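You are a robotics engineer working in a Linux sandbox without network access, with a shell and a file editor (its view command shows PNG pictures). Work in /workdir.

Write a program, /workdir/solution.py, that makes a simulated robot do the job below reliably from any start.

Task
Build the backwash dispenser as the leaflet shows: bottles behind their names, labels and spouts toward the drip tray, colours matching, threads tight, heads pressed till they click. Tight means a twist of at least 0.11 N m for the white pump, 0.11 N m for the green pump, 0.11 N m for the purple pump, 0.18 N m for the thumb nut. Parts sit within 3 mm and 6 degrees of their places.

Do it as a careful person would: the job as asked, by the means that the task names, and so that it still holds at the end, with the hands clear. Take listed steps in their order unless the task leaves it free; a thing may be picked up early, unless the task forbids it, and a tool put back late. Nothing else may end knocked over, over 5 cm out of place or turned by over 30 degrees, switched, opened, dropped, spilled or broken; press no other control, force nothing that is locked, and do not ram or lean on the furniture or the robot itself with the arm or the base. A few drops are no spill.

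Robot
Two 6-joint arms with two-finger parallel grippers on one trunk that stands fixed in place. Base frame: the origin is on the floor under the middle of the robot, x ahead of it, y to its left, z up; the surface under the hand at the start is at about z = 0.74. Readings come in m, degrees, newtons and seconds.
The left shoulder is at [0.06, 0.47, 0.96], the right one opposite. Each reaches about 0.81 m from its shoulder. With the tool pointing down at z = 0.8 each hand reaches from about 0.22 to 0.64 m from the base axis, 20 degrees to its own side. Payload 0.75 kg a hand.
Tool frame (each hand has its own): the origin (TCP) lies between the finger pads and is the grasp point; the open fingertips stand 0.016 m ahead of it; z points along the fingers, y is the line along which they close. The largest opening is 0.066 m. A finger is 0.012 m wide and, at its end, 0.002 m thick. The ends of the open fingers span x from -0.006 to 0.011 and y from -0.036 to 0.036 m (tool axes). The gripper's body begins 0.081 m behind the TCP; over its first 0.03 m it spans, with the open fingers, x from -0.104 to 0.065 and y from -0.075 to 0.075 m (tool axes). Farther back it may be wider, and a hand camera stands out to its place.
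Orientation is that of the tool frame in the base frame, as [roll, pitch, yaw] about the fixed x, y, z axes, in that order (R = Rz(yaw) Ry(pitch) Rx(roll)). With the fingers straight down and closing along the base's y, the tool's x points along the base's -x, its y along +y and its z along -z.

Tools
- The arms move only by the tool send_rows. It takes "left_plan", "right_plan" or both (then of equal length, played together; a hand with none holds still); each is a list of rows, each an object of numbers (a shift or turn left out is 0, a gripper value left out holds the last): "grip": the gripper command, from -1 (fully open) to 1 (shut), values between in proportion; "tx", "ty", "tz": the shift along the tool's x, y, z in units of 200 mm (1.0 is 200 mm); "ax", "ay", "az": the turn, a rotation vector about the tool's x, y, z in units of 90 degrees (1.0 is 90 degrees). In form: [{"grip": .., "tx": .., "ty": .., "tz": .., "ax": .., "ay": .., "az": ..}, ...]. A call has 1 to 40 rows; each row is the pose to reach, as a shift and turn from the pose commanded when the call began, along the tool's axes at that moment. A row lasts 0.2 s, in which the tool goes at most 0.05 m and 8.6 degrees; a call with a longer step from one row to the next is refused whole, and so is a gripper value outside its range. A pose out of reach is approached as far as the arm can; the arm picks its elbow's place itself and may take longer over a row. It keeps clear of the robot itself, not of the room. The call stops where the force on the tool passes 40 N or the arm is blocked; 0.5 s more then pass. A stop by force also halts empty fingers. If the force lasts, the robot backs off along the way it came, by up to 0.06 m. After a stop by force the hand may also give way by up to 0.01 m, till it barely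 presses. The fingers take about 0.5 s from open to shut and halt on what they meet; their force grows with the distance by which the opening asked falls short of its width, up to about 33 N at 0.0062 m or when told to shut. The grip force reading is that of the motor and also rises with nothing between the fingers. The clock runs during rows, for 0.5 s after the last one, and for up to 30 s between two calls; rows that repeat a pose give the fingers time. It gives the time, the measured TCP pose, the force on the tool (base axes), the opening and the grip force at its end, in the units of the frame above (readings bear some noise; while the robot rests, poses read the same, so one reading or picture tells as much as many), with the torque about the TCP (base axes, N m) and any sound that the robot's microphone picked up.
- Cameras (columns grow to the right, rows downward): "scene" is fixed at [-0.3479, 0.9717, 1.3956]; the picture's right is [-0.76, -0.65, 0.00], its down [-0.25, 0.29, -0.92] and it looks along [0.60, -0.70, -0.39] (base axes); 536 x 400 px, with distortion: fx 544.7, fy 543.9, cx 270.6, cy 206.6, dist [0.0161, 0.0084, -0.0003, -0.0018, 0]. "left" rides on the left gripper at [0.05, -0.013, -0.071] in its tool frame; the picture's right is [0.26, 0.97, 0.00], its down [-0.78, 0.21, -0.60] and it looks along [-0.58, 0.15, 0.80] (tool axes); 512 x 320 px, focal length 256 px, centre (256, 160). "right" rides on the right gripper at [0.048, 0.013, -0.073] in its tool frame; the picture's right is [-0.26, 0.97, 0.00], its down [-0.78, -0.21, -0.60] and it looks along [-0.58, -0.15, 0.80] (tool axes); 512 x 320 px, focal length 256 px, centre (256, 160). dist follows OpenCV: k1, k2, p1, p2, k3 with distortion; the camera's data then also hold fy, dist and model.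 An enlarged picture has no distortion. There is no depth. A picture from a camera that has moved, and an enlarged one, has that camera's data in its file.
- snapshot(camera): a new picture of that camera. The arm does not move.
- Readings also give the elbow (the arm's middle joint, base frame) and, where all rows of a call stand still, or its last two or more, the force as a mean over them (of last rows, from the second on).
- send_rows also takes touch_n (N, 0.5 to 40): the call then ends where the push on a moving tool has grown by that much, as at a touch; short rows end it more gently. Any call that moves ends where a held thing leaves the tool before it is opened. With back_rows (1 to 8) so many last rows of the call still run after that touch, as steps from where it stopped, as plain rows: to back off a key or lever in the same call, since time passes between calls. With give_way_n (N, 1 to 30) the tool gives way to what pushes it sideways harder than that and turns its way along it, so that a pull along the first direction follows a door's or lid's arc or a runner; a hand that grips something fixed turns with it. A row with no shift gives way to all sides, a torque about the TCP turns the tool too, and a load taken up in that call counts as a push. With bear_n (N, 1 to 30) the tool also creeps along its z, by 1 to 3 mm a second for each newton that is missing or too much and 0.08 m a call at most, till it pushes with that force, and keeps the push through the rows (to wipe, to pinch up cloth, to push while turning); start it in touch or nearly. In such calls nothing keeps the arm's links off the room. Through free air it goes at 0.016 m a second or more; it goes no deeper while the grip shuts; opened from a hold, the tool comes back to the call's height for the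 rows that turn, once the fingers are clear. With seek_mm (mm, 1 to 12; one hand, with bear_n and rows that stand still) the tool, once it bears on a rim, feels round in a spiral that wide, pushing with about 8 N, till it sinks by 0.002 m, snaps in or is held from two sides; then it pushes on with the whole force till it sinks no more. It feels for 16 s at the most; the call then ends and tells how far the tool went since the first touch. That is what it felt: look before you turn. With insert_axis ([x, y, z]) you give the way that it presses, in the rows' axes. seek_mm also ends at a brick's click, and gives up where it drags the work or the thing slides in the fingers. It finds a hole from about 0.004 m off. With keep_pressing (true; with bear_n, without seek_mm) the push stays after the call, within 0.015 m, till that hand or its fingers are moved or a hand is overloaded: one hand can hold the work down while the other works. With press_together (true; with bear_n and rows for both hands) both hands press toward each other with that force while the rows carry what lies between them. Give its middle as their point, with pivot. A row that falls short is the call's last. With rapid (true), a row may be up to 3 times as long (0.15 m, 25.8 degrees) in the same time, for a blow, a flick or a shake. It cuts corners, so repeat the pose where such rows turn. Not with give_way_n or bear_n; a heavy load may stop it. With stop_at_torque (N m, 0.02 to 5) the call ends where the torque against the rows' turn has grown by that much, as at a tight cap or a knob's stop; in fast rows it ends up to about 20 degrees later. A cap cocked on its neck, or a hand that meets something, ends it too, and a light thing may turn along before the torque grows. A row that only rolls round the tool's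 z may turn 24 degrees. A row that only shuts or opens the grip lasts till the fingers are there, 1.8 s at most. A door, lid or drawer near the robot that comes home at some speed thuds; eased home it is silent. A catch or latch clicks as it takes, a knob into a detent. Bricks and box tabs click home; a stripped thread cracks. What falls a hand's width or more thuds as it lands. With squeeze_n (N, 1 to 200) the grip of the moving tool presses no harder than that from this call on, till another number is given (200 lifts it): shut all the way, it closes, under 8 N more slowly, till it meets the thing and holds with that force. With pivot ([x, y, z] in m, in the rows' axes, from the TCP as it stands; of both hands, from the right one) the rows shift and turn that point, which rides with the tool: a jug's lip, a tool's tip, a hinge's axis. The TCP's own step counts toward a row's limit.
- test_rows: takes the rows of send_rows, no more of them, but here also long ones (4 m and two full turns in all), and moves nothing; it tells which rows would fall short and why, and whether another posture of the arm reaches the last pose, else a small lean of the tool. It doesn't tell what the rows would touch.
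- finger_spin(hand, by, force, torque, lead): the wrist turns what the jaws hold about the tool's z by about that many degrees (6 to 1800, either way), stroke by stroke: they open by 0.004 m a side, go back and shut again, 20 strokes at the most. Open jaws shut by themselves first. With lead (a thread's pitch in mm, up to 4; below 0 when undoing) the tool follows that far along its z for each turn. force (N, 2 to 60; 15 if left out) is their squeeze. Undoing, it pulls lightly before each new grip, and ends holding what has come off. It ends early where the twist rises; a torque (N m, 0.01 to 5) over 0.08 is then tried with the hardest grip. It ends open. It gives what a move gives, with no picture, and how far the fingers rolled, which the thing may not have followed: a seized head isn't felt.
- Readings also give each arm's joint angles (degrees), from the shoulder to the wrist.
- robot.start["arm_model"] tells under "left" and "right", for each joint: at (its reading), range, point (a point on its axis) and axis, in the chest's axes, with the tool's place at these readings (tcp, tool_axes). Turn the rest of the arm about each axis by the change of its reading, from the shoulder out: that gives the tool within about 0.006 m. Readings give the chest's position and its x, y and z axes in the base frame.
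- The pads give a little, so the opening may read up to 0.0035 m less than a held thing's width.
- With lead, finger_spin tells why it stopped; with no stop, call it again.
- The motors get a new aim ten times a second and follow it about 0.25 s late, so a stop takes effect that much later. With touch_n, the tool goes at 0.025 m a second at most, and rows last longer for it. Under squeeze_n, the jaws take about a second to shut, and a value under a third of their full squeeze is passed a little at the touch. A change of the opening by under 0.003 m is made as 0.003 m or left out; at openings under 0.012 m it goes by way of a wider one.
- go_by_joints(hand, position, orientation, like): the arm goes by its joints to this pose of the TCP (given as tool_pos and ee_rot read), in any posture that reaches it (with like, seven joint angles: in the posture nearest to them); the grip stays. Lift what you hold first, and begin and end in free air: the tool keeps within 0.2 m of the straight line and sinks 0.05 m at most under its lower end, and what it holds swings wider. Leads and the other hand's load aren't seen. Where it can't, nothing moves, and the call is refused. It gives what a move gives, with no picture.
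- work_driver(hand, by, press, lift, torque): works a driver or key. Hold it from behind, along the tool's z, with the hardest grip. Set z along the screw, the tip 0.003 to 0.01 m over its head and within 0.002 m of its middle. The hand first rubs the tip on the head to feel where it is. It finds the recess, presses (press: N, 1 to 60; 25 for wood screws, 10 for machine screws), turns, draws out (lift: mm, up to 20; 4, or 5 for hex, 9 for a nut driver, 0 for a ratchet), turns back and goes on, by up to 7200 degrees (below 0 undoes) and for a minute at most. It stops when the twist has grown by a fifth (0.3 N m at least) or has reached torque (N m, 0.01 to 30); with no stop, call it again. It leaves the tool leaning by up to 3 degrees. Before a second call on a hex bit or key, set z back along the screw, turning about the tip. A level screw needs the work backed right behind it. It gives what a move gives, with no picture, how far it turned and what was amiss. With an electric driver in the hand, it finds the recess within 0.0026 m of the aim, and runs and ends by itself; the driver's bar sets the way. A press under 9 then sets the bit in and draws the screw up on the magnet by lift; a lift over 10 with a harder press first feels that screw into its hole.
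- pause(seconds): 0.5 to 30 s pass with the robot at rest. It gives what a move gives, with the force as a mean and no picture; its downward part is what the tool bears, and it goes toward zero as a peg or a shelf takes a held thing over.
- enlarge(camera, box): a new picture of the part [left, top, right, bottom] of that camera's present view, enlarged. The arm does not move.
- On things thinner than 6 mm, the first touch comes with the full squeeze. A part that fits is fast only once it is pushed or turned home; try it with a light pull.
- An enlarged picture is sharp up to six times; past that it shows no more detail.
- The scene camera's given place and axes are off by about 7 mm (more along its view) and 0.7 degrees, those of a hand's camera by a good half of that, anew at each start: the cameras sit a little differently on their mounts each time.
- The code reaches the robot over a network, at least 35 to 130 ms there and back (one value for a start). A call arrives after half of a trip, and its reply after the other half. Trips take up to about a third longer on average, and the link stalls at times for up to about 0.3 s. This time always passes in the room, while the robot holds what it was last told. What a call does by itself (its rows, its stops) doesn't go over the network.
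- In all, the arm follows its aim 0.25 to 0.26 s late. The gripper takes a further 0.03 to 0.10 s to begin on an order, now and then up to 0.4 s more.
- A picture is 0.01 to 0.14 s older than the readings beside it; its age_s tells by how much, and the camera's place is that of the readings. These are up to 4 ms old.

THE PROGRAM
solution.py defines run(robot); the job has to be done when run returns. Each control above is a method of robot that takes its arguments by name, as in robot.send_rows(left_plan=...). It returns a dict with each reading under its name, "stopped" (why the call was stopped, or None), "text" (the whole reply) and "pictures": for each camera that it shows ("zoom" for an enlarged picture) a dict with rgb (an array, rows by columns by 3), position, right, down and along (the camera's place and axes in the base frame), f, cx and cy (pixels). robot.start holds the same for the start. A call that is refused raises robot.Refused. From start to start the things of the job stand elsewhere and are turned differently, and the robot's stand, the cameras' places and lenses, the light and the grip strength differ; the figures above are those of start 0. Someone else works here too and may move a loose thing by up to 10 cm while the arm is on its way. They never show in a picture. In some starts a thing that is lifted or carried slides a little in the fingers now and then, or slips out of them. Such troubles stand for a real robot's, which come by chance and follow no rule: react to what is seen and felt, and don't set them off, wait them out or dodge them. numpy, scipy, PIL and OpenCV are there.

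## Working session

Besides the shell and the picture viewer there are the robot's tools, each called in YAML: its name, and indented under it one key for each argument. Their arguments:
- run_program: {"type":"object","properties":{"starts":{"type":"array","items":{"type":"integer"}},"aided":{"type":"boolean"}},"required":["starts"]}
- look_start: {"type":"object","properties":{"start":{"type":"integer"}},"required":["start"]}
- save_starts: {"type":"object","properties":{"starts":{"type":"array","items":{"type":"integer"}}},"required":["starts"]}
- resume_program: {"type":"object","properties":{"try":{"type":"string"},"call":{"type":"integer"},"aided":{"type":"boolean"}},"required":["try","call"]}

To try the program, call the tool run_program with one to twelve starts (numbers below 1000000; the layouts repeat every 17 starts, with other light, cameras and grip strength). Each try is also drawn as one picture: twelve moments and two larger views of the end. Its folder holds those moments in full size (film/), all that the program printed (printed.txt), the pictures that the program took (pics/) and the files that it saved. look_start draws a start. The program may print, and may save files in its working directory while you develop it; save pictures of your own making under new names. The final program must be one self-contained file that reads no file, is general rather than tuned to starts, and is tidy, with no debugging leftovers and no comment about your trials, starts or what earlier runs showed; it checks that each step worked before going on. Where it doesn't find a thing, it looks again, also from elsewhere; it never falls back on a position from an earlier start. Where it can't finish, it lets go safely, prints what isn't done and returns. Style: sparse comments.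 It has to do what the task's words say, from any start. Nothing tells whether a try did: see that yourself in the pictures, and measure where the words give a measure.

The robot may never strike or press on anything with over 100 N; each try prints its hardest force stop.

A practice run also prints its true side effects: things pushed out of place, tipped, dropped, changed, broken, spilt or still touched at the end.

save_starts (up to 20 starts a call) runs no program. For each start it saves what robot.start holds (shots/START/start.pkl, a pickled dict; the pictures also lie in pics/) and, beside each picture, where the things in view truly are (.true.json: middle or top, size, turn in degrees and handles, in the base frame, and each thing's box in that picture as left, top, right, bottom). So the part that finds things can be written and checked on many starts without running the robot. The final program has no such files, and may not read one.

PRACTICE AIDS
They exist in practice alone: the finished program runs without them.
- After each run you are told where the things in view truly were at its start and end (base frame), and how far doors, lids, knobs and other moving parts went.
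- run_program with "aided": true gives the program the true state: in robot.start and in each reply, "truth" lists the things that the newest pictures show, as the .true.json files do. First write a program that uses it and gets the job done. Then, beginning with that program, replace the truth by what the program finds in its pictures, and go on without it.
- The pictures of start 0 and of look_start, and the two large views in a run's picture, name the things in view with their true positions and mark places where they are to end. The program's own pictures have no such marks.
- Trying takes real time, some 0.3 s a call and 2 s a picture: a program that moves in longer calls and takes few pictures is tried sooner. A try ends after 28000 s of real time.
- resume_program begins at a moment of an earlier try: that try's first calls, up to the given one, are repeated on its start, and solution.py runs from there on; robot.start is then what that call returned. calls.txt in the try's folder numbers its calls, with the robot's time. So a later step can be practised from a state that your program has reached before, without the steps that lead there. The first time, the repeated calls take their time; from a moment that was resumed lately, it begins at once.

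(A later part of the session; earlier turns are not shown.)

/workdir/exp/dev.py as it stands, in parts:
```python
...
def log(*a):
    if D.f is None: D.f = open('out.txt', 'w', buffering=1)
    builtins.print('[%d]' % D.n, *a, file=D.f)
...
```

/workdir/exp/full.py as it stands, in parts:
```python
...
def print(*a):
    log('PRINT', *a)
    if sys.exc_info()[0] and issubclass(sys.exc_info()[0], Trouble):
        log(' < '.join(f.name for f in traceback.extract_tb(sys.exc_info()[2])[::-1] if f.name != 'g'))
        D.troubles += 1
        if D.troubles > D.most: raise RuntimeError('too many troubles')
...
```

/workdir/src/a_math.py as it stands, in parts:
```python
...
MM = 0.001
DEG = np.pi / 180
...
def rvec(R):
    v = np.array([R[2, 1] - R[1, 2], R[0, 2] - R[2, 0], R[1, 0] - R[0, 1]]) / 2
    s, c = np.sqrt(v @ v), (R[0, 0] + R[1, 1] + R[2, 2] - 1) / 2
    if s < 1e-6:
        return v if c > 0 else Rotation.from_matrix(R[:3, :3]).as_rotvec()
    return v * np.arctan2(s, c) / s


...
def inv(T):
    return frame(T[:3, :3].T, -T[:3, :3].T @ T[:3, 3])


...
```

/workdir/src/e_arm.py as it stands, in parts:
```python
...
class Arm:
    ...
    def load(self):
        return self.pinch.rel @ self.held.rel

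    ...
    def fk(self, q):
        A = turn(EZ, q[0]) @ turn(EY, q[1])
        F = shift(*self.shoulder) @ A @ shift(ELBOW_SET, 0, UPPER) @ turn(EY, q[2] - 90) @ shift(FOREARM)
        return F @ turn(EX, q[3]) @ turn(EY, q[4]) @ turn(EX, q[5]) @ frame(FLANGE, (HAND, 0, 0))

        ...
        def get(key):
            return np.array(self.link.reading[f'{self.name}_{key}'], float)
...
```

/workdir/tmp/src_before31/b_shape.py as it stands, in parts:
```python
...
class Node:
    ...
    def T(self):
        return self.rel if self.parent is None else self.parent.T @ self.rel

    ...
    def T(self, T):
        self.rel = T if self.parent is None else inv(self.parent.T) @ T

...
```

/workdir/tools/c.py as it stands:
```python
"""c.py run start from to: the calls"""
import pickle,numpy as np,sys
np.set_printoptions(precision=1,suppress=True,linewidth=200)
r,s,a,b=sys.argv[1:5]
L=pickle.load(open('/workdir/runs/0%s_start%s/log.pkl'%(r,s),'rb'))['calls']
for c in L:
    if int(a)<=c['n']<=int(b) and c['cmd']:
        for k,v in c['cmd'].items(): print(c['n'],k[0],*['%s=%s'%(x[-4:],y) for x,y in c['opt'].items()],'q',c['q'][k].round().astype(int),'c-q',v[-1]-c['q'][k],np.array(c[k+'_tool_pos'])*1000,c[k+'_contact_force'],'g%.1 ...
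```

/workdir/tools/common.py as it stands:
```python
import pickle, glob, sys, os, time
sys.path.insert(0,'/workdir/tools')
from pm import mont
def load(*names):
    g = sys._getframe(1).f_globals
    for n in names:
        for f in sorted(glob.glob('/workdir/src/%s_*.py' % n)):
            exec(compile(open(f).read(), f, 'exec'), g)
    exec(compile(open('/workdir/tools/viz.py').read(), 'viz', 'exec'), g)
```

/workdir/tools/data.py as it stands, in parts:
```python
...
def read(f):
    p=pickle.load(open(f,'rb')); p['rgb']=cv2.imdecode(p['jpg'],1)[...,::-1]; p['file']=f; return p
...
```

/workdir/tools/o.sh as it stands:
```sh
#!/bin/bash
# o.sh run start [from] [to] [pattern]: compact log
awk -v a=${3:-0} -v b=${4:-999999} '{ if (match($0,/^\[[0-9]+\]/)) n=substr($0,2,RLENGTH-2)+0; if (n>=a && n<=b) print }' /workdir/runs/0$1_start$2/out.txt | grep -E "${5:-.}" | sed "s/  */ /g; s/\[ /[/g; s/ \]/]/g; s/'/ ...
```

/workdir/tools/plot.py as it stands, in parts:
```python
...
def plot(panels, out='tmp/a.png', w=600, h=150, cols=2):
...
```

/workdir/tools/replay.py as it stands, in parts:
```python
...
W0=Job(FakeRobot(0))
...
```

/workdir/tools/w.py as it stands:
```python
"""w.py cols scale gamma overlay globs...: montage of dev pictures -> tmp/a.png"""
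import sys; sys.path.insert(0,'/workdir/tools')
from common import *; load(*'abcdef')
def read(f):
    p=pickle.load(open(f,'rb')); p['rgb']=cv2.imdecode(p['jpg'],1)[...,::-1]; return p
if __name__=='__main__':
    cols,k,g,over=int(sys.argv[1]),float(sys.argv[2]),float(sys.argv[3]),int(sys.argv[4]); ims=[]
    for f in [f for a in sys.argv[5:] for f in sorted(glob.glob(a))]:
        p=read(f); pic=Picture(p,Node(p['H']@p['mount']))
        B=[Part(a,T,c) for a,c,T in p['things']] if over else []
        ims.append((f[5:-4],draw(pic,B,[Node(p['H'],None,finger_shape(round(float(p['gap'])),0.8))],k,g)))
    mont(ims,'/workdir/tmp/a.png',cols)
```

```bash
cd /workdir && W=190 tools/o.sh 32 97 400 440 "plan|PRINT|take"; python - <<'E'
import pickle,numpy as np
np.set_printoptions(precision=0,suppress=True,linewidth=200)
L=pickle.load(open('/workdir/runs/032_start97/log.pkl','rb'))['calls']
for c in L:
    if 'out of reach' in c.get('text',''): print(c['n'],c['text'][:330]); print(*np.array(c['cmd']['left'])[::3].round().astype(int)); break
E
W=190 tools/o.sh 32 86 930 990 "plan|drag|haul|PRINT|recheck|take|STEP"; W=190 tools/o.sh 32 101 380 420 "plan|drag|haul|PRINT|recheck|take|STEP|discover|measure"
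```

```text
[409] plan ==== green bottle left cost 1.7 direct grasp [-5. 1.8 112.4] yaw -20.0 tilt 135.0 lean 45/45 q [19. 25. 111. -65. 49. -63.] [-38. 48. 63. 32. 32. 134.]
[416] take (True, green bottle, gap 23.5 of 24.6, [0.4 -0.78 0.39] mm [0.06 0.08 -0.04] deg)
[419] PRINT Trouble: the left arm was stopped on its way: out of reach.
[429] plan ==== green bottle left cost 1.6 direct grasp [-5. 1.8 112.4] yaw -20.0 tilt 135.0 lean 45/45 q [19. 25. 111. -66. 49. -62.] [-39. 48. 64. 33. 32. 133.]
[435] take (True, green bottle, gap 23.5 of 24.6, [0.13 -0.5 0.12] mm [-0.02 0.09 0.1] deg)
[438] PRINT Trouble: the left arm was stopped on its way: out of reach.
419 clock: 590.1
left_tool_pos: [0.4837, 0.4844, 1.0282]
left_ee_rot: [-174.2, -36.6, -150.5]
left_contact_force: [-6.7, -2.2, -3.0]
left_wrist_torque: [0.01, -0.06, 0.04]
left_finger_gap: 0.0235
left_grasp_force: 33.4
left_joint angles: [-9.9, 36.3, 0.0, 49.6, 21.2, 125.5, 29.0]
left_elbow: [0.282, 0.509, 1.1671]
left hand out of r
[ 19  16 107 -60  54 -72] [ 22  10 102 -54  59 -83] [ 22   6  93 -46  64 -93] [ 21  10  88 -43  73 -83] [ 21  15  80 -41  85 -73] [ 20  21  72 -39  97 -64] [ 17  26  64 -35 107 -55] [ 15  31  55 -30 117 -45] [ 11  35  49 -24 124 -33] [  7  38  45 -16 130 -20] [  3  38  46  -7 131  -5] [ -1  35  50   3 129  10] [ -5  31  56  11 124  23] [-10  26  65  18 117  35]
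[954] STEP screw (green pump,) True ([0.588, 0.105, 0.833], [0.764, 0.903], 109.0, 0) clock 1519.1 real 1662
[954] plan ==== purple head right cost 3.2 relay grasp [0.1 0.1 21.7] yaw -130.0 tilt 157.5 lean 23/22 q [25. 56. 60. 12. 43. -19.] [54. 53. 65. -23. 54. 79.]
[961] take (True, purple head, gap 24.4 of 25.6, [-0.86 1.02 -0.44] mm [0.19 -0.17 -0.09] deg)
[970] plan ==== purple pump right cost 18.0 relay grasp [-15.3 19.5 9.7] yaw 30.0 tilt 90.0 lean 62/61 q [25. 64. 61. -123. 12. 148.] [13. 54. 82. 73. 69. -126.]
[979] take (False, purple pump, gap 66.0 of 19.4, [2.33 3.23 -56.36] mm [-1.31 0.21 0.02] deg)
[982] recheck (True, purple pump, True, [762.1 -194.2 754.1] yaw 84.6 tilt 79.1)
[982] PRINT Trouble: the purple pump is out of reach.
[985] recheck (True, purple pump, True, [767.6 -192.4 752.3] yaw 77.2 tilt 81.3)
[985] PRINT Trouble: the purple pump is out of reach.
[988] recheck (True, purple pump, False, [765.1 -193.4 752.1] yaw 57.1 tilt 87.3)
[988] PRINT Trouble: the purple pump is out of reach.
[988] PRINT Trouble: the purple pump is out of reach.
[988] STEP install (purple pump,) False ([0.756, -0.219, 0.755], [0.735, 0.775], -16.0, 88) clock 1588.1 real 1707
[988] PRINT Not done: fitting the purple pump, and the steps after it.
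[988] STEP return_holder True () clock 1588.1 real 1707
[380] measure (0.92 161, [0.13 0.02 -0.24] mm [0.02 -0.01 -0.07] deg, sd, [0.12 0.15 0.17] mm [0.25 0.15 0.31] deg, gap 23.9, ([-0.3, 0.2, 2.6]))
[387] STEP install (white bottle,) True ([0.558, 0.083, 0.814], [0.752, 0.876], -90.0, 0) clock 549.4 real 461
[387] plan ==== green bottle left cost 1.7 direct grasp [-0.2 0.3 117.3] yaw 120.0 tilt 135.0 lean 45/45 q [-62. 42. 76. 37. 90. -135.] [-38. 47. 64. -30. 29. 40.]
[394] take (True, green bottle, gap 23.3 of 24.6, [-0.72 -0.63 -0.11] mm [-0.08 0.01 -0.08] deg)
[396] measure (0.85 34, [-0.24 -0.33 0.35] mm [-0.1 0.77 -0.23] deg, sd, [0.38 0.29 0.52] mm [0.83 0.82 0.86] deg, gap 23.3, ([-0.2, -0.4, -2.1]))
[397] PRINT Trouble: the green bottle slipped out.
[406] discover (left, 402, [green bottle])
[411] discover (left, 408, [green bottle])
[414] discover (left, 413, [])
[417] recheck (True, green bottle, False, [320.7 167.1 765.5] yaw 54.7 tilt 90.1)
[417] PRINT Trouble: the green bottle is out of reach.
[420] recheck (True, green bottle, False, [321.3 167.1 765.9] yaw 38.5 tilt 90.2)
[420] PRINT Trouble: the green bottle is out of reach.
```

```bash
cd /workdir && W=190 tools/o.sh 32 86 970 980;  python tools/c.py 32 86 970 980 | sed 's/  */ /g'; python tools/w.py 3 0.9 0.8 1 runs/032_start86/p009{72,74,81,82,87,88}*.pkl
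```

```text
[970] plan ==== purple pump right cost 18.0 relay grasp [-15.3 19.5 9.7] yaw 30.0 tilt 90.0 lean 62/61 q [25. 64. 61. -123. 12. 148.] [13. 54. 82. 73. 69. -126.]
[972] track (True, purple pump, 0.68 26, [-1.74 -13.34 -7.35] mm [1.81 0.38 -0.] deg, [-0.02 -0.02 0.22] mm [-0. -0. -0.] deg)
[974] track (True, purple pump, 0.74 24, [-0.07 -2.21 5.38] mm [-1.93 -1.47 -0.] deg, [0.02 -0. -0.13] mm [0. 0. 0.] deg)
[979] take (False, purple pump, gap 66.0 of 19.4, [2.33 3.23 -56.36] mm [-1.31 0.21 0.02] deg)
970 r plan=1 ze_n=200 q [ 56 48 66 -20 60 79] c-q [ 0.4 -0.8 -0.1 0.5 0.6 0.2] [424.8 -39.3 807.7] [3.5, 6.4, -1.6] g66.0 
971 r plan=18 q [ 26 52 80 -142 18 170] c-q [-0.4 0.1 0.6 0.9 0.8 -1.3] [ 680.4 -210.4 804.1] [-3.3, -1.1, 3.2] g66.0 
973 r plan=8 q [ 25 61 65 -121 14 147] c-q [-0.5 -0.3 0.9 1.6 0.6 -2.2] [ 719.7 -212.6 787.7] [-3.9, -2.0, 2.7] g32.0 
975 r plan=7 q [ 24 67 54 -106 9 132] c-q [-0.5 -0.5 1.5 -3.4 0.6 2.7] [ 743. -203.5 780. ] [-4.9, -0.6, 3.9] g32.0 
976 r plan=1 ze_n=200 q [ 24 67 54 -105 9 131] c-q [-0.4 -0.6 1.8 -4.4 1. 3.7] [ 743.3 -203.3 779.6] [-3.8, -0.3, 4.0] g0.0 
977 r plan=1 ze_n=200 q [ 24 67 53 -105 9 130] c-q [-0.4 -0.7 2.1 -4.6 1. 4.1] [ 744.5 -203.6 780.6] [-3.2, -0.1, 2.6] g32.0 
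978 r plan=10 q [ 25 54 76 -145 16 172] c-q [ 0.2 -1.7 1.6 -0. 0.9 -0.4] [ 693.8 -214.6 805.2] [4.9, 1.1, -3.2] g32.0 
979 r plan=1 ze_n=200 q [ 24 54 76 -148 16 175] c-q [ 0.2 -1.7 1.4 2.8 0.9 -3. ] [ 693.4 -212.9 805.7] [4.8, 2.1, -2.7] g66.0 
980 r plan=29 q [ 32 54 54 -30 53 25] c-q [-0.2 -0.2 0.8 -1. -0.1 0.9] [ 637.3 -195.7 826.7] [-5.8, -3.9, 0.7] g66.0 
```

View /workdir/tmp/a.png

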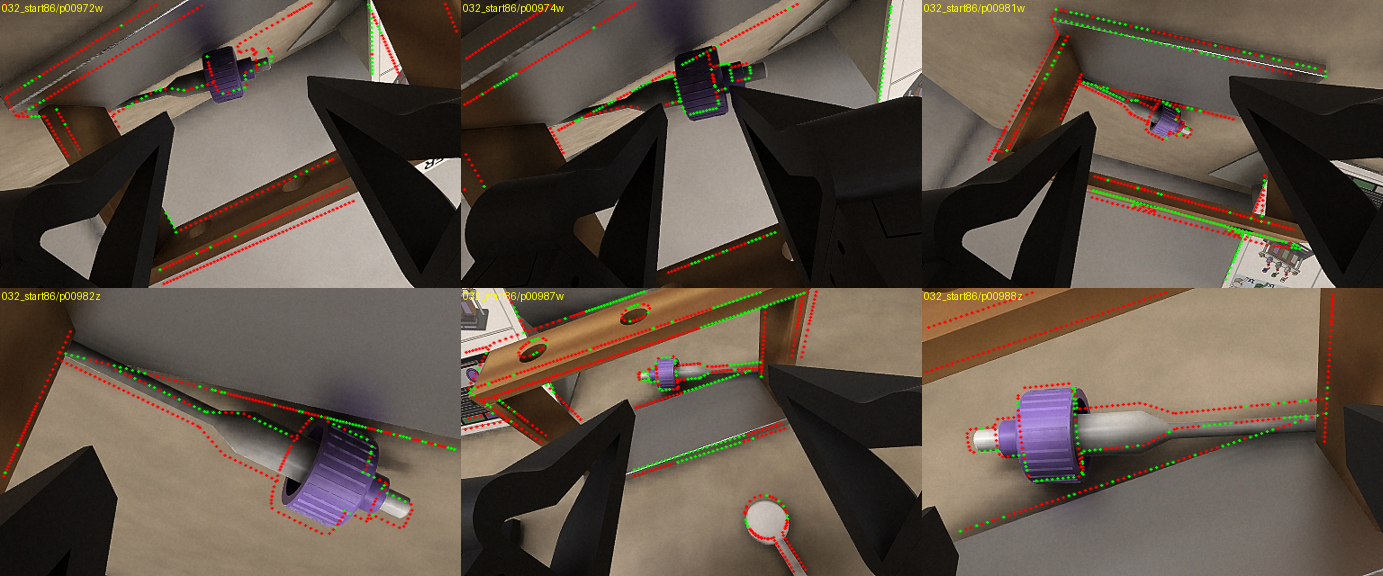

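```bash
cd /workdir && cat > tools/slips.py <<'E'
import pickle,numpy as np,sys,glob,re
for d in sorted(sum([glob.glob('/workdir/runs/0%s_start*'%r) for r in sys.argv[1:]],[])):
    try: L=pickle.load(open(d+'/log.pkl','rb'))['calls']
    except Exception: continue
    txt=open(d+'/out.txt').read()
    for i,c in enumerate(L):
        if 'left the tool' in (c.get('stopped') or ''):
            a,=c['cmd']; m=re.findall(r'\[(\d+)\] take \(True, ([a-z ]+)',txt); m=[x for x in m if int(x[0])<c['n']][-1]
            print(d[-12:],c['n'],m,'z %.0f'%(c[a+'_tool_pos'][2]*1000-740),'gap',c[a+'_finger_gap'],c.get('heard'))
E
python tools/slips.py 28 29 30 31 32; W=170 tools/o.sh 32 89 1095 1103; python tools/c.py 32 89 1096 1102 | sed 's/  */ /g'; W=170 tools/o.sh 32 95 815 828;  python tools/c.py 32 95 817 827 | sed 's/  */ /g'; W=170 tools/o.sh 32 89 1340 1375 "sight|PRINT|snap|exam"
```

```text
/030_start57 343 ('340', 'white bottle') z 294 gap 0.0 thud
/030_start61 499 ('498', 'grid') z 91 gap 0.0 None
/031_start69 460 ('459', 'bar') z 62 gap 0.0 None
/031_start72 164 ('161', 'grid') z 230 gap 0.0 thud
032_start101 147 ('146', 'grid') z 80 gap 0.0 None
032_start101 264 ('261', 'white bottle') z 229 gap 0.0 None
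032_start101 397 ('394', 'green bottle') z 280 gap 0.0 thud
/032_start87 355 ('354', 'green bottle') z 153 gap 0.0 None
/032_start89 1225 ('1033', 'white pump') z 159 gap 0.0111 None
/032_start95 443 ('440', 'nut') z 192 gap 0.0 thud
[1102] PRINT Trouble: the fingers miss the white pump.
[1102] stroke < screw < persist
1096 l plan=1 q [-50 55 43 41 58 -64] c-q [ 0.7 -2.6 6.4 0.4 -2.7 -1.5] [574.8 33.2 898.1] [-4.3, 5.7, -0.4] g42.1 
1097 l plan=1 q [-50 56 41 40 59 -63] c-q [ 0.7 -2.7 6.6 0.3 -3. -1.3] [574.8 33.2 899.6] [-6.5, 7.6, 0.1] g42.1 
1098 l plan=1 q [-50 56 40 40 59 -63] c-q [ 0.7 -3.1 7.2 0.6 -3.2 -1.7] [575.3 31.5 901.3] [-7.0, 8.1, -0.4] g42.1 
1099 l plan=1 q [-50 56 39 39 60 -62] c-q [ 0.7 -3. 7.1 0.6 -3.2 -1.9] [575.9 31. 905.1] [-7.0, 7.4, -0.7] g42.1 
1100 l plan=1 q [-50 57 38 39 60 -62] c-q [ 0.7 -3.1 7.4 0.8 -3.1 -2.2] [576.7 30.3 906.7] [-6.8, 7.1, 0.5] g42.1 
1101 l plan=1 q [-50 57 38 39 61 -62] c-q [ 0.6 -3. 7.1 0.6 -3. -1.7] [576.8 30.8 907.5] [-5.9, 5.9, -0.3] g42.1 
1102 l plan=1 ze_n=10 q [-49 57 37 39 61 -61] c-q [ 0.1 -3.5 8.1 0.6 -3.1 -2. ] [582.6 34.5 909.3] [2.4, -1.8, 2.2] g10.5 
[815] * send_rows stopped in row 13 (right hand): the torque grew by the amount asked; the commanded pose is None
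[815] stroke -80 0.08 True tz -0.09 went -75 [35.5 -128.6 116.6] 27.2
[818] find_hand ([0.23 0.55 0.03] mm [0.17 -0.02 0.03] deg, stand 0.90/65 bottle 0.72/34 nut 0.90/16 bottle 0.52/39 bottle 0.53/15 grid 0.71/72 tray 0.27/36 bar 0.71/23)
[827] PRINT Trouble: the fingers miss the nut.
[827] stroke < screw < persist
817 r plan=13 q [ 30 51 48 26 58 -62] c-q [-0. 0.5 -0.2 -0.8 -0.6 0.6] [584.6 -82. 888. ] [-6.9, -3.8, 0.9] g36.0 
819 r plan=1 q [ 30 52 47 25 58 -61] c-q [ 1.3 1.3 0.5 -1.5 -0.9 1. ] [586.4 -81.3 882.1] [-6.2, -6.5, 7.6] g36.2 
820 r plan=1 q [ 30 52 46 25 58 -61] c-q [ 1.6 1.8 0.8 -1.5 -0.4 0.9] [586.8 -80.8 882.1] [-4.6, -6.3, 11.9] g36.0 
821 r plan=1 q [ 30 52 46 25 58 -61] c-q [ 1.9 2.3 0.7 -1.7 -0. 1. ] [586.9 -80.8 882. ] [-2.3, -5.8, 15.0] g36.0 
822 r plan=1 q [ 30 53 46 24 59 -60] c-q [ 2.1 2.8 1. -1.7 0. 0.8] [586.9 -81. 882. ] [-2.7, -5.1, 18.4] g36.0 
823 r plan=1 q [ 30 53 45 24 60 -60] c-q [ 2.4 3. 1.7 -1.7 -0.3 0.8] [587.1 -80.8 882. ] [-4.2, -7.2, 18.9] g35.8 
824 r plan=1 q [ 30 53 44 24 60 -60] c-q [ 2.7 3.4 2. -1.8 -0.2 1. ] [587.1 -80.7 881.9] [-3.6, -9.2, 20.8] g35.6 
825 r plan=1 q [ 30 53 46 24 59 -60] c-q [ 3. 3.6 3.2 -2. -0.5 0.5] [587.3 -80.9 881.8] [4.4, -4.7, 30.4] g36.0 
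826 r plan=1 q [ 30 52 47 25 57 -60] c-q [ 3.4 4.1 3.5 -2.3 -0.4 0.2] [586.9 -81. 881.9] [5.1, -4.0, 32.5] g35.8 
827 r plan=1 ze_n=200 q [ 31 52 47 24 57 -61] c-q [ 3. 4.2 3.3 -1.8 -0.1 0.5] [584.6 -78.1 881.8] [2.0, -5.9, 29.0] g0.0 
[1346] sight [-0.15 0.6 5.92 -1.13 0.02 -1.94] sc 0.91 F [-1.9 -3.3 10.9] err [-2.1 -0.4 -0.4] tilt 4
[1347] * send_rows snap
[1354] sight [-0.12 -0.51 1.42 -6.02 1.06 0.41] sc 0.90 F [3.9 3.7 -0.6] err [-2.1 -0.6 0.4] tilt 6
[1363] sight [-0.17 -0.35 1.46 -5.23 0.53 0.16] sc 0.90 F [5. 3.2 -0.6] err [-2.2 -0.5 0.3] tilt 6
[1363] examine (False, purple head)
[1363] PRINT Trouble: the purple head does not sit right.
[1372] sight [-0.08 -0.58 1.45 -6.53 0.48 0.38] sc 0.90 F [-4.9 -2.8 -1.9] err [-2.1 -0.6 0.2] tilt 6
[1372] examine (False, purple head)
```

```bash
cd /workdir && python tools/c.py 32 89 1076 1096 | sed 's/  */ /g' | cut -c1-150; python - <<'E'
import pickle,numpy as np,glob
for d in sorted(glob.glob('/workdir/runs/032_*')):
    L=pickle.load(open(d+'/log.pkl','rb'))['calls']
    for c in L:
        t=c.get('text','')
        if 'out of reach' in t and '97' not in d: i=t.index('out of reach'); print(d[-3:],c['n'],t[i-12:i+150].replace('\n','|'))
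E
cat tools/plot.py
```

```text
1079 r plan=2 q [ 57 65 46 -91 49 114] c-q [ 0.5 1.7 -2.6 1.7 0.9 -1.6] [567. 36. 879.3] [-5.1, -6.8, 2.0] g32.4 
1080 r plan=1 q [ 57 65 46 -91 49 113] c-q [ 0.1 0.3 -1.3 0.9 0.3 -0.8] [566.9 36.4 879.3] [2.3, 3.8, -1.9] g32.4 
1081 r plan=2 ze_n=200 q [ 57 65 46 -91 49 114] c-q [ 0.1 0.4 -1.5 1. 0.5 -0.9] [566.9 36.4 879.2] [-0.3, 0.3, -1.1] g42.4 
1082 r plan=8 q [ 61 56 63 -95 53 123] c-q [ 0.4 -0.3 -1.2 1.1 0.4 -1. ] [513.1 29.1 888.6] [3.1, 5.6, -2.6] g42.4 
1083 r plan=1 ze_n=200 q [ 61 56 63 -95 53 123] c-q [ 0.5 -0.3 -1.3 1. 0.6 -1. ] [513. 29.3 888.2] [2.7, 5.2, -2.2] g65.9 
1087 r plan=21 q [ 16 -27 104 2 91 -4] c-q [ 2.2 1. -1. -1.2 1.2 2.5] [ 300.2 -391.9 1128. ] [2.7, 1.0, 1.8] g65.9 
1088 l plan=31 q [-52 46 55 45 58 -69] c-q [ 0.7 -1.3 3.6 0.3 -1.7 -0.6] [545.3 44.4 934.3] [-4.6, 5.4, 0.0] g65.9 
1090 l plan=4 q [-51 49 53 44 55 -68] c-q [ 0.7 -1.7 4.6 0.4 -2.6 -0.7] [554.1 37.1 908.1] [-5.6, 6.2, 0.1] g42.1 
1092 l plan=7 q [-50 54 47 43 54 -66] c-q [ 0.8 -2. 5.2 0.4 -2.5 -0.8] [572.9 33. 894.7] [-6.3, 6.3, 0.0] g42.1 
1094 l plan=1 q [-50 54 46 42 55 -65] c-q [ 0.7 -2.1 5.5 0.5 -2.4 -1.2] [573.7 33.2 898. ] [-5.8, 6.6, -0.2] g42.1 
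1095 l plan=1 q [-50 55 43 41 57 -64] c-q [ 0.7 -2.4 6. 0.4 -2.7 -1.4] [574.7 33. 899.8] [-5.9, 7.1, 0.4] g42.1 
1096 l plan=1 q [-50 55 43 41 58 -64] c-q [ 0.7 -2.6 6.4 0.4 -2.7 -1.5] [574.8 33.2 898.1] [-4.3, 5.7, -0.4] g42.1 
t87 1173 |right hand out of reach, approached as far as the arm can: row 4 (row 4: the arm would meet the other arm; short by 0.006 m and 0.0 degrees)|right joints allow a
import numpy as np, cv2
def plot(panels, out='tmp/a.png', w=600, h=150, cols=2):
    ims=[]
    for name,ys in panels:
        im=np.full((h,w,3),255,np.uint8); lo=min(np.min(y) for y in ys); hi=max(np.max(y) for y in ys)+1e-9
        for y,c in zip(ys,[(200,0,0),(0,0,220),(0,150,0),(0,0,0),(0,160,200),(200,0,200)]):
            P=np.c_[np.linspace(5,w-5,len(y)),h-5-(np.array(y)-lo)/(hi-lo)*(h-20)].astype(np.int32); cv2.polylines(im,[P],False,c,1,cv2.LINE_AA)
            for p in P: cv2.circle(im,tuple(map(int,p)),1,c,-1)
        cv2.putText(im,'%s [%.2f %.2f]'%(name,lo,hi),(3,11),0,0.4,(0,0,0)); cv2.rectangle(im,(0,0),(w-1,h-1),(180,)*3); ims.append(im)
    while len(ims)%cols: ims.append(ims[0]*0)
    cv2.imwrite(out,np.vstack([np.hstack(ims[i:i+cols]) for i in range(0,len(ims),cols)]))
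```

```bash
cd /workdir && cat > tmp/m36.py <<'E'
exec(open('/workdir/tools/replay.py').read()); from plot import plot
P=[]
for s,name in ((89,'left'),(95,'right'),(94,'left')):
    L=pickle.load(open('/workdir/runs/032_start%d/log.pkl'%s,'rb'))['calls']; a=W0.arms[name=='right']
    C=[c for c in L if name in c['cmd'] and not c['stopped']]
    nom=np.array([0,-.8,.35,0,-.55,0])
    Dm=np.array([np.r_[(a.fk(c['q'][name]+nom)-a.fk(c['cmd'][name][-1]))[:3,3]/MM,rvec(a.fk(c['q'][name]+nom)@inv(a.fk(c['cmd'][name][-1])))/DEG] for c in C])
    st=[c['n'] for c in L if name in c['cmd'] and c['stopped']]
    mark=np.array([any(0<c['n']-n<2 for n in st) for c in C])*1.
    P+=[('%d pos'%s,list(Dm[:,:3].T.clip(-25,25))+[mark*5-25]),('rot',list(Dm[:,3:].T.clip(-4,4))+[mark-4])]
plot(P,w=700,h=220)
E
python tmp/m36.py
```

```text
(no output)
```

View /workdir/tmp/a.png

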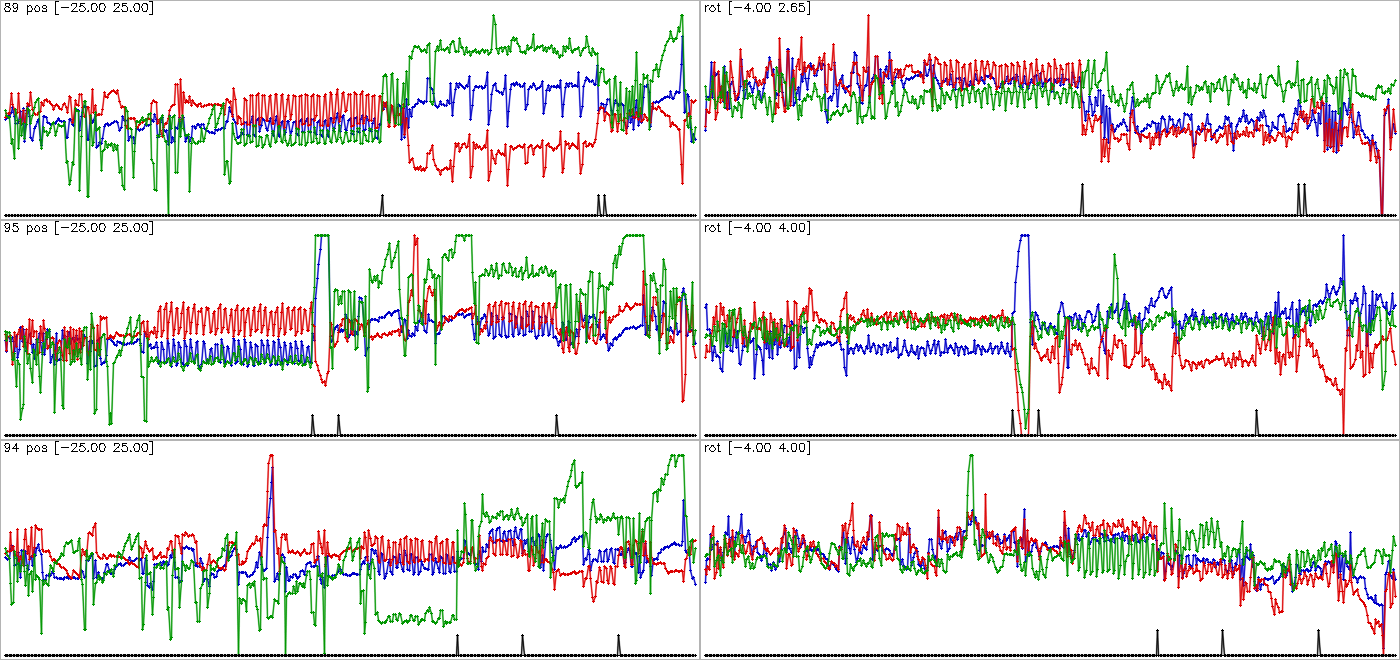

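```bash
cd /workdir && sed -n '/^class Track/,/^def search/p' src/d_fit.py; cat tmp/m30.py
```

```text
class Track:
    """The edges of one body in one picture, with the picture's edges near them."""

    def __init__(self, pic, body, others, reach):
        self.pic, self.body = pic, body
        self.local, self.n, pol, self.weight, self.curve = outline(pic, body, others)
        if len(self.local):
            X = apply(body.T, self.local)
            self.u = pic.project(X)
            self.scale = pic.f * MM / pic.local(X)[:, 2]
            pixels = int(np.clip(reach * np.median(self.scale), 4, 70))
            self.offset, self.strength = edge_peaks(pic, self.u, self.n, pol, pixels)

    def match(self, blur):
        X = apply(self.body.T, self.local)
        miss = self.offset - ((self.pic.project(X) - self.u) * self.n).sum(1)[:, None]
        sigma = np.hypot(blur * self.scale, 0.6)
        w = self.strength * np.exp(-0.5 * (miss / sigma[:, None]) ** 2)
        total = w.sum(1) + 1e-9
        return X, (w * miss).sum(1) / total, total / (total + 0.15), sigma, w.max(1)

    def equations(self, nodes, blur):
        """The normal equations, allowing for each edge being drawn a little off as a whole."""
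        X, miss, trust, sigma, _ = self.match(blur)
        c = self.pic.local(X)
        g = np.c_[self.n, -(self.n * c[:, :2]).sum(1) / c[:, 2]] * self.pic.f / c[:, 2:]
        g = g @ self.pic.camera.T[:3, :3].T
        J = np.zeros((len(X), 6 * len(nodes)))
        for i, node in enumerate(nodes):
            sign = (node in self.body.chain()) - (node in self.pic.camera.chain())
            if sign:
                J[:, 6 * i:6 * i + 6] = sign * np.c_[g, np.cross(X - node.p, g)] @ reframe(node.T)
        A, w = np.c_[J, miss], 0.4 * trust * self.weight / sigma ** 2 * max(1, blur / 0.4) ** 2
        starts = np.unique(self.curve, return_index=True)[1]
        sums = np.add.reduceat(A * w[:, None], starts)
        slack = np.add.reduceat(w, starts) + 1 / np.hypot(0.15 * self.scale[starts], 0.2) ** 2
        N = (A.T * w) @ A - (sums.T / slack) @ sums
        return N[:-1, :-1], N[:-1, -1]


class Fit:
    """Moves the free nodes (node: prior covariance) till the bodies' edges meet those in the pictures."""

    def __init__(self, pics, bodies, free, others=(), reach=4.0, priors=None, pairs=None):
        self.nodes = list(free)
        priors = {**{node: node.rel for node in free}, **(priors or {})}
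        others = list(dict.fromkeys([*bodies, *others]))
        P = np.zeros((6 * len(free),) * 2)
        for i, node in enumerate(free):
            P[6 * i:6 * i + 6, 6 * i:6 * i + 6] = np.linalg.inv(free[node])
        self.H = P
        for span, blurs in ((reach, np.geomspace(reach / 2, 0.4, 7)), (1.5, (0.4, 0.3, 0.2, 0.2, 0.2))):
            tracks = [Track(pic, body, others, span) for pic, body in pairs or itertools.product(pics, bodies)]
            self.tracks = [t for t in tracks if len(t.local)]
            for blur in blurs if free else ():
                H = P
                b = P @ np.concatenate([twist(inv(node.rel) @ priors[node]) for node in free])
                for track in self.tracks:
                    dH, db = track.equations(self.nodes, blur)
                    H, b = H + dH, b + db
                for node, d in zip(free, np.linalg.solve(H, b).reshape(-1, 6)):
                    node.rel = node.rel @ untwist(d)
                self.H = H
        self.seen, self.found = {}, {}
        for track in self.tracks:
            hit = np.minimum(track.match(0.35)[4] / 0.4, 1)
            self.seen[track.body] = self.seen.get(track.body, 0) + track.weight.sum()
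            self.found[track.body] = self.found.get(track.body, 0) + balanced(track.weight, track.n) @ hit

    def score(self, body):
        """The share of the body's visible edges that the pictures bear out."""
        return self.found.get(body, 0) / (self.seen.get(body, 0) + 1.0)

    def cov(self, node):
        i = 6 * self.nodes.index(node)
        return np.linalg.inv(self.H)[i:i + 6, i:i + 6]


def edge_maps(pic, level):
    """How strongly each place of the reduced picture shows an edge: 16 signed, then 8 unsigned directions."""
    if level not in pic.maps:
        tone = pic.tone
        if level > 1:
            tone = cv2.resize(tone, None, fx=1 / level, fy=1 / level, interpolation=cv2.INTER_AREA)
        g = (cv2.Sobel(tone, cv2.CV_32F, 1, 0) + 1j * cv2.Sobel(tone, cv2.CV_32F, 0, 1)) / 8
        g = np.take_along_axis(g, np.abs(g).argmax(2)[..., None], 2)[..., 0]
        m = np.abs(g) + 1e-9
        strength = m * m / (m * m + 0.025 ** 2) * (0.6 + 0.4 * m / (m + 0.08))
        maps = [strength * np.maximum((g * np.exp(-1j * np.pi * k / 8)).real / m, 0) ** 8 for k in range(16)]
        maps += [np.maximum(maps[k], maps[k + 8]) for k in range(8)]
        cross = cv2.getStructuringElement(cv2.MORPH_CROSS, (3, 3))
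        pic.maps[level] = np.array([cv2.GaussianBlur(cv2.dilate(m.astype(np.float32), cross), (0, 0), 0.7)
                                    for m in maps])
    return pic.maps[level]


def level_for(pic, X, grain):
    """How far to reduce the picture for a pixel to span some mm at X."""
    return 2 ** int(np.clip(np.round(np.log2(grain * pic.f * MM / max(pic.local(X)[2], 0.03) / 1.5)), 0, 4))


def layers(n, pol):
    k = np.round(np.arctan2(n[:, 1], n[:, 0]) * 8 / np.pi).astype(int)
    return np.where(pol == 0, 16 + k % 8, (k + 8 * (pol < 0)) % 16)


def distinct(found, shape, apart, keep):
    best, ends = [], np.array([shape.lo, shape.hi])
    for score, T in sorted(found, key=lambda f: -f[0]):
        if len(best) < keep and all(norm(apply(T, ends) - apply(B, ends)).max() > apart * MM for _, B in best):
            best.append((score, T))
    return best


def sweep(pics, body, poses, shifts, others, keep=4, grain=1.2):
    """Tries each pose with each shift against the edges in several pictures; gives the best."""
    home, found = body.rel, []
    for body.T in poses:
        total, mass = np.zeros(len(shifts)), 1.0
        for pic in pics:
            level = level_for(pic, body.middle, grain)
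            local, n, pol, weight, _ = outline(pic, body, others, 4.0 * level, -8 * level)
            if len(local) > 5:
                maps, u = edge_maps(pic, level), pic.project(apply(body.T, local) + shifts[:, None])
                x, y = np.clip((u + 0.5) // level, 0, np.array(maps.shape[:0:-1]) - 1).astype(int).transpose(2, 0, 1)
                total += np.where(pic.inside(u), maps[layers(n, pol), y, x], 0.4) @ balanced(weight, n)
                mass += weight.sum()
        found += [(total[k] / mass, shift(*shifts[k]) @ body.T) for k in np.argsort(-total)[:12]]
    body.rel = home
    return [T for _, T in distinct(found, body.shape, 3 * grain, keep)]


def search(pic, body, poses, reach, others=(), grain=2.0, keep=4, on_table=True):
exec(open('tools/replay.py').read())
A=sys.argv[1:]; out=[]; rng=np.random.default_rng(1); t0=time.time()
for d in sorted(glob.glob(A[0])):
    last=-9
    for l in open(d+'/out.txt'):
        m=re.match(r'\[(\d+)\] track \(\w+, (?:white |green |purple )?(\w+)',l)
        if not m or (len(A)>2 and m[2] not in A[2:]): continue
        n=int(m[1]); first=n-last>3; last=n
        p=read(d+'/p%05dw.pkl'%n); w=W0; arm=set_arm(w,p); set_things(w,p)
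        part=min(w.all(m[2]),key=lambda b:b.shape.distance(apply(inv(b.T),apply(arm.hand.T,[(0,0,.04)])))[0]); part.attach(None)
        T=[t for t in p['truth'] or [] if kind_of(t['name'])==part.kind]
        if not T: continue
        t=min(T,key=lambda t:norm(t['centre']-part.middle)); e=lambda:((part.middle-t['centre'])/MM).round(1)[:2]
        part.T=shift(*rng.normal(0,float(A[1])*(1 if first else .3),2)*MM)@part.T
        e0=e(); r=w.track(arm,part,12 if first else 4); out.append((d[5:],n,m[2],first,r,round(w.note[0],2),e0,e()))
for kind in sorted({o[2] for o in out}):
    O=[o for o in out if o[2]==kind]; print(kind,len(O),'failed',sum(not o[4] for o in O),'median err %.1f'%np.median([norm(o[7]) for o in O]),'bad',sum(norm(o[7])>4.5 for o in O))
for o in out:
    if o[2] not in('pump','holder') and (norm(o[7])>4.5 or not o[4]): print(*o)
print((time.time()-t0)/len(out))
```

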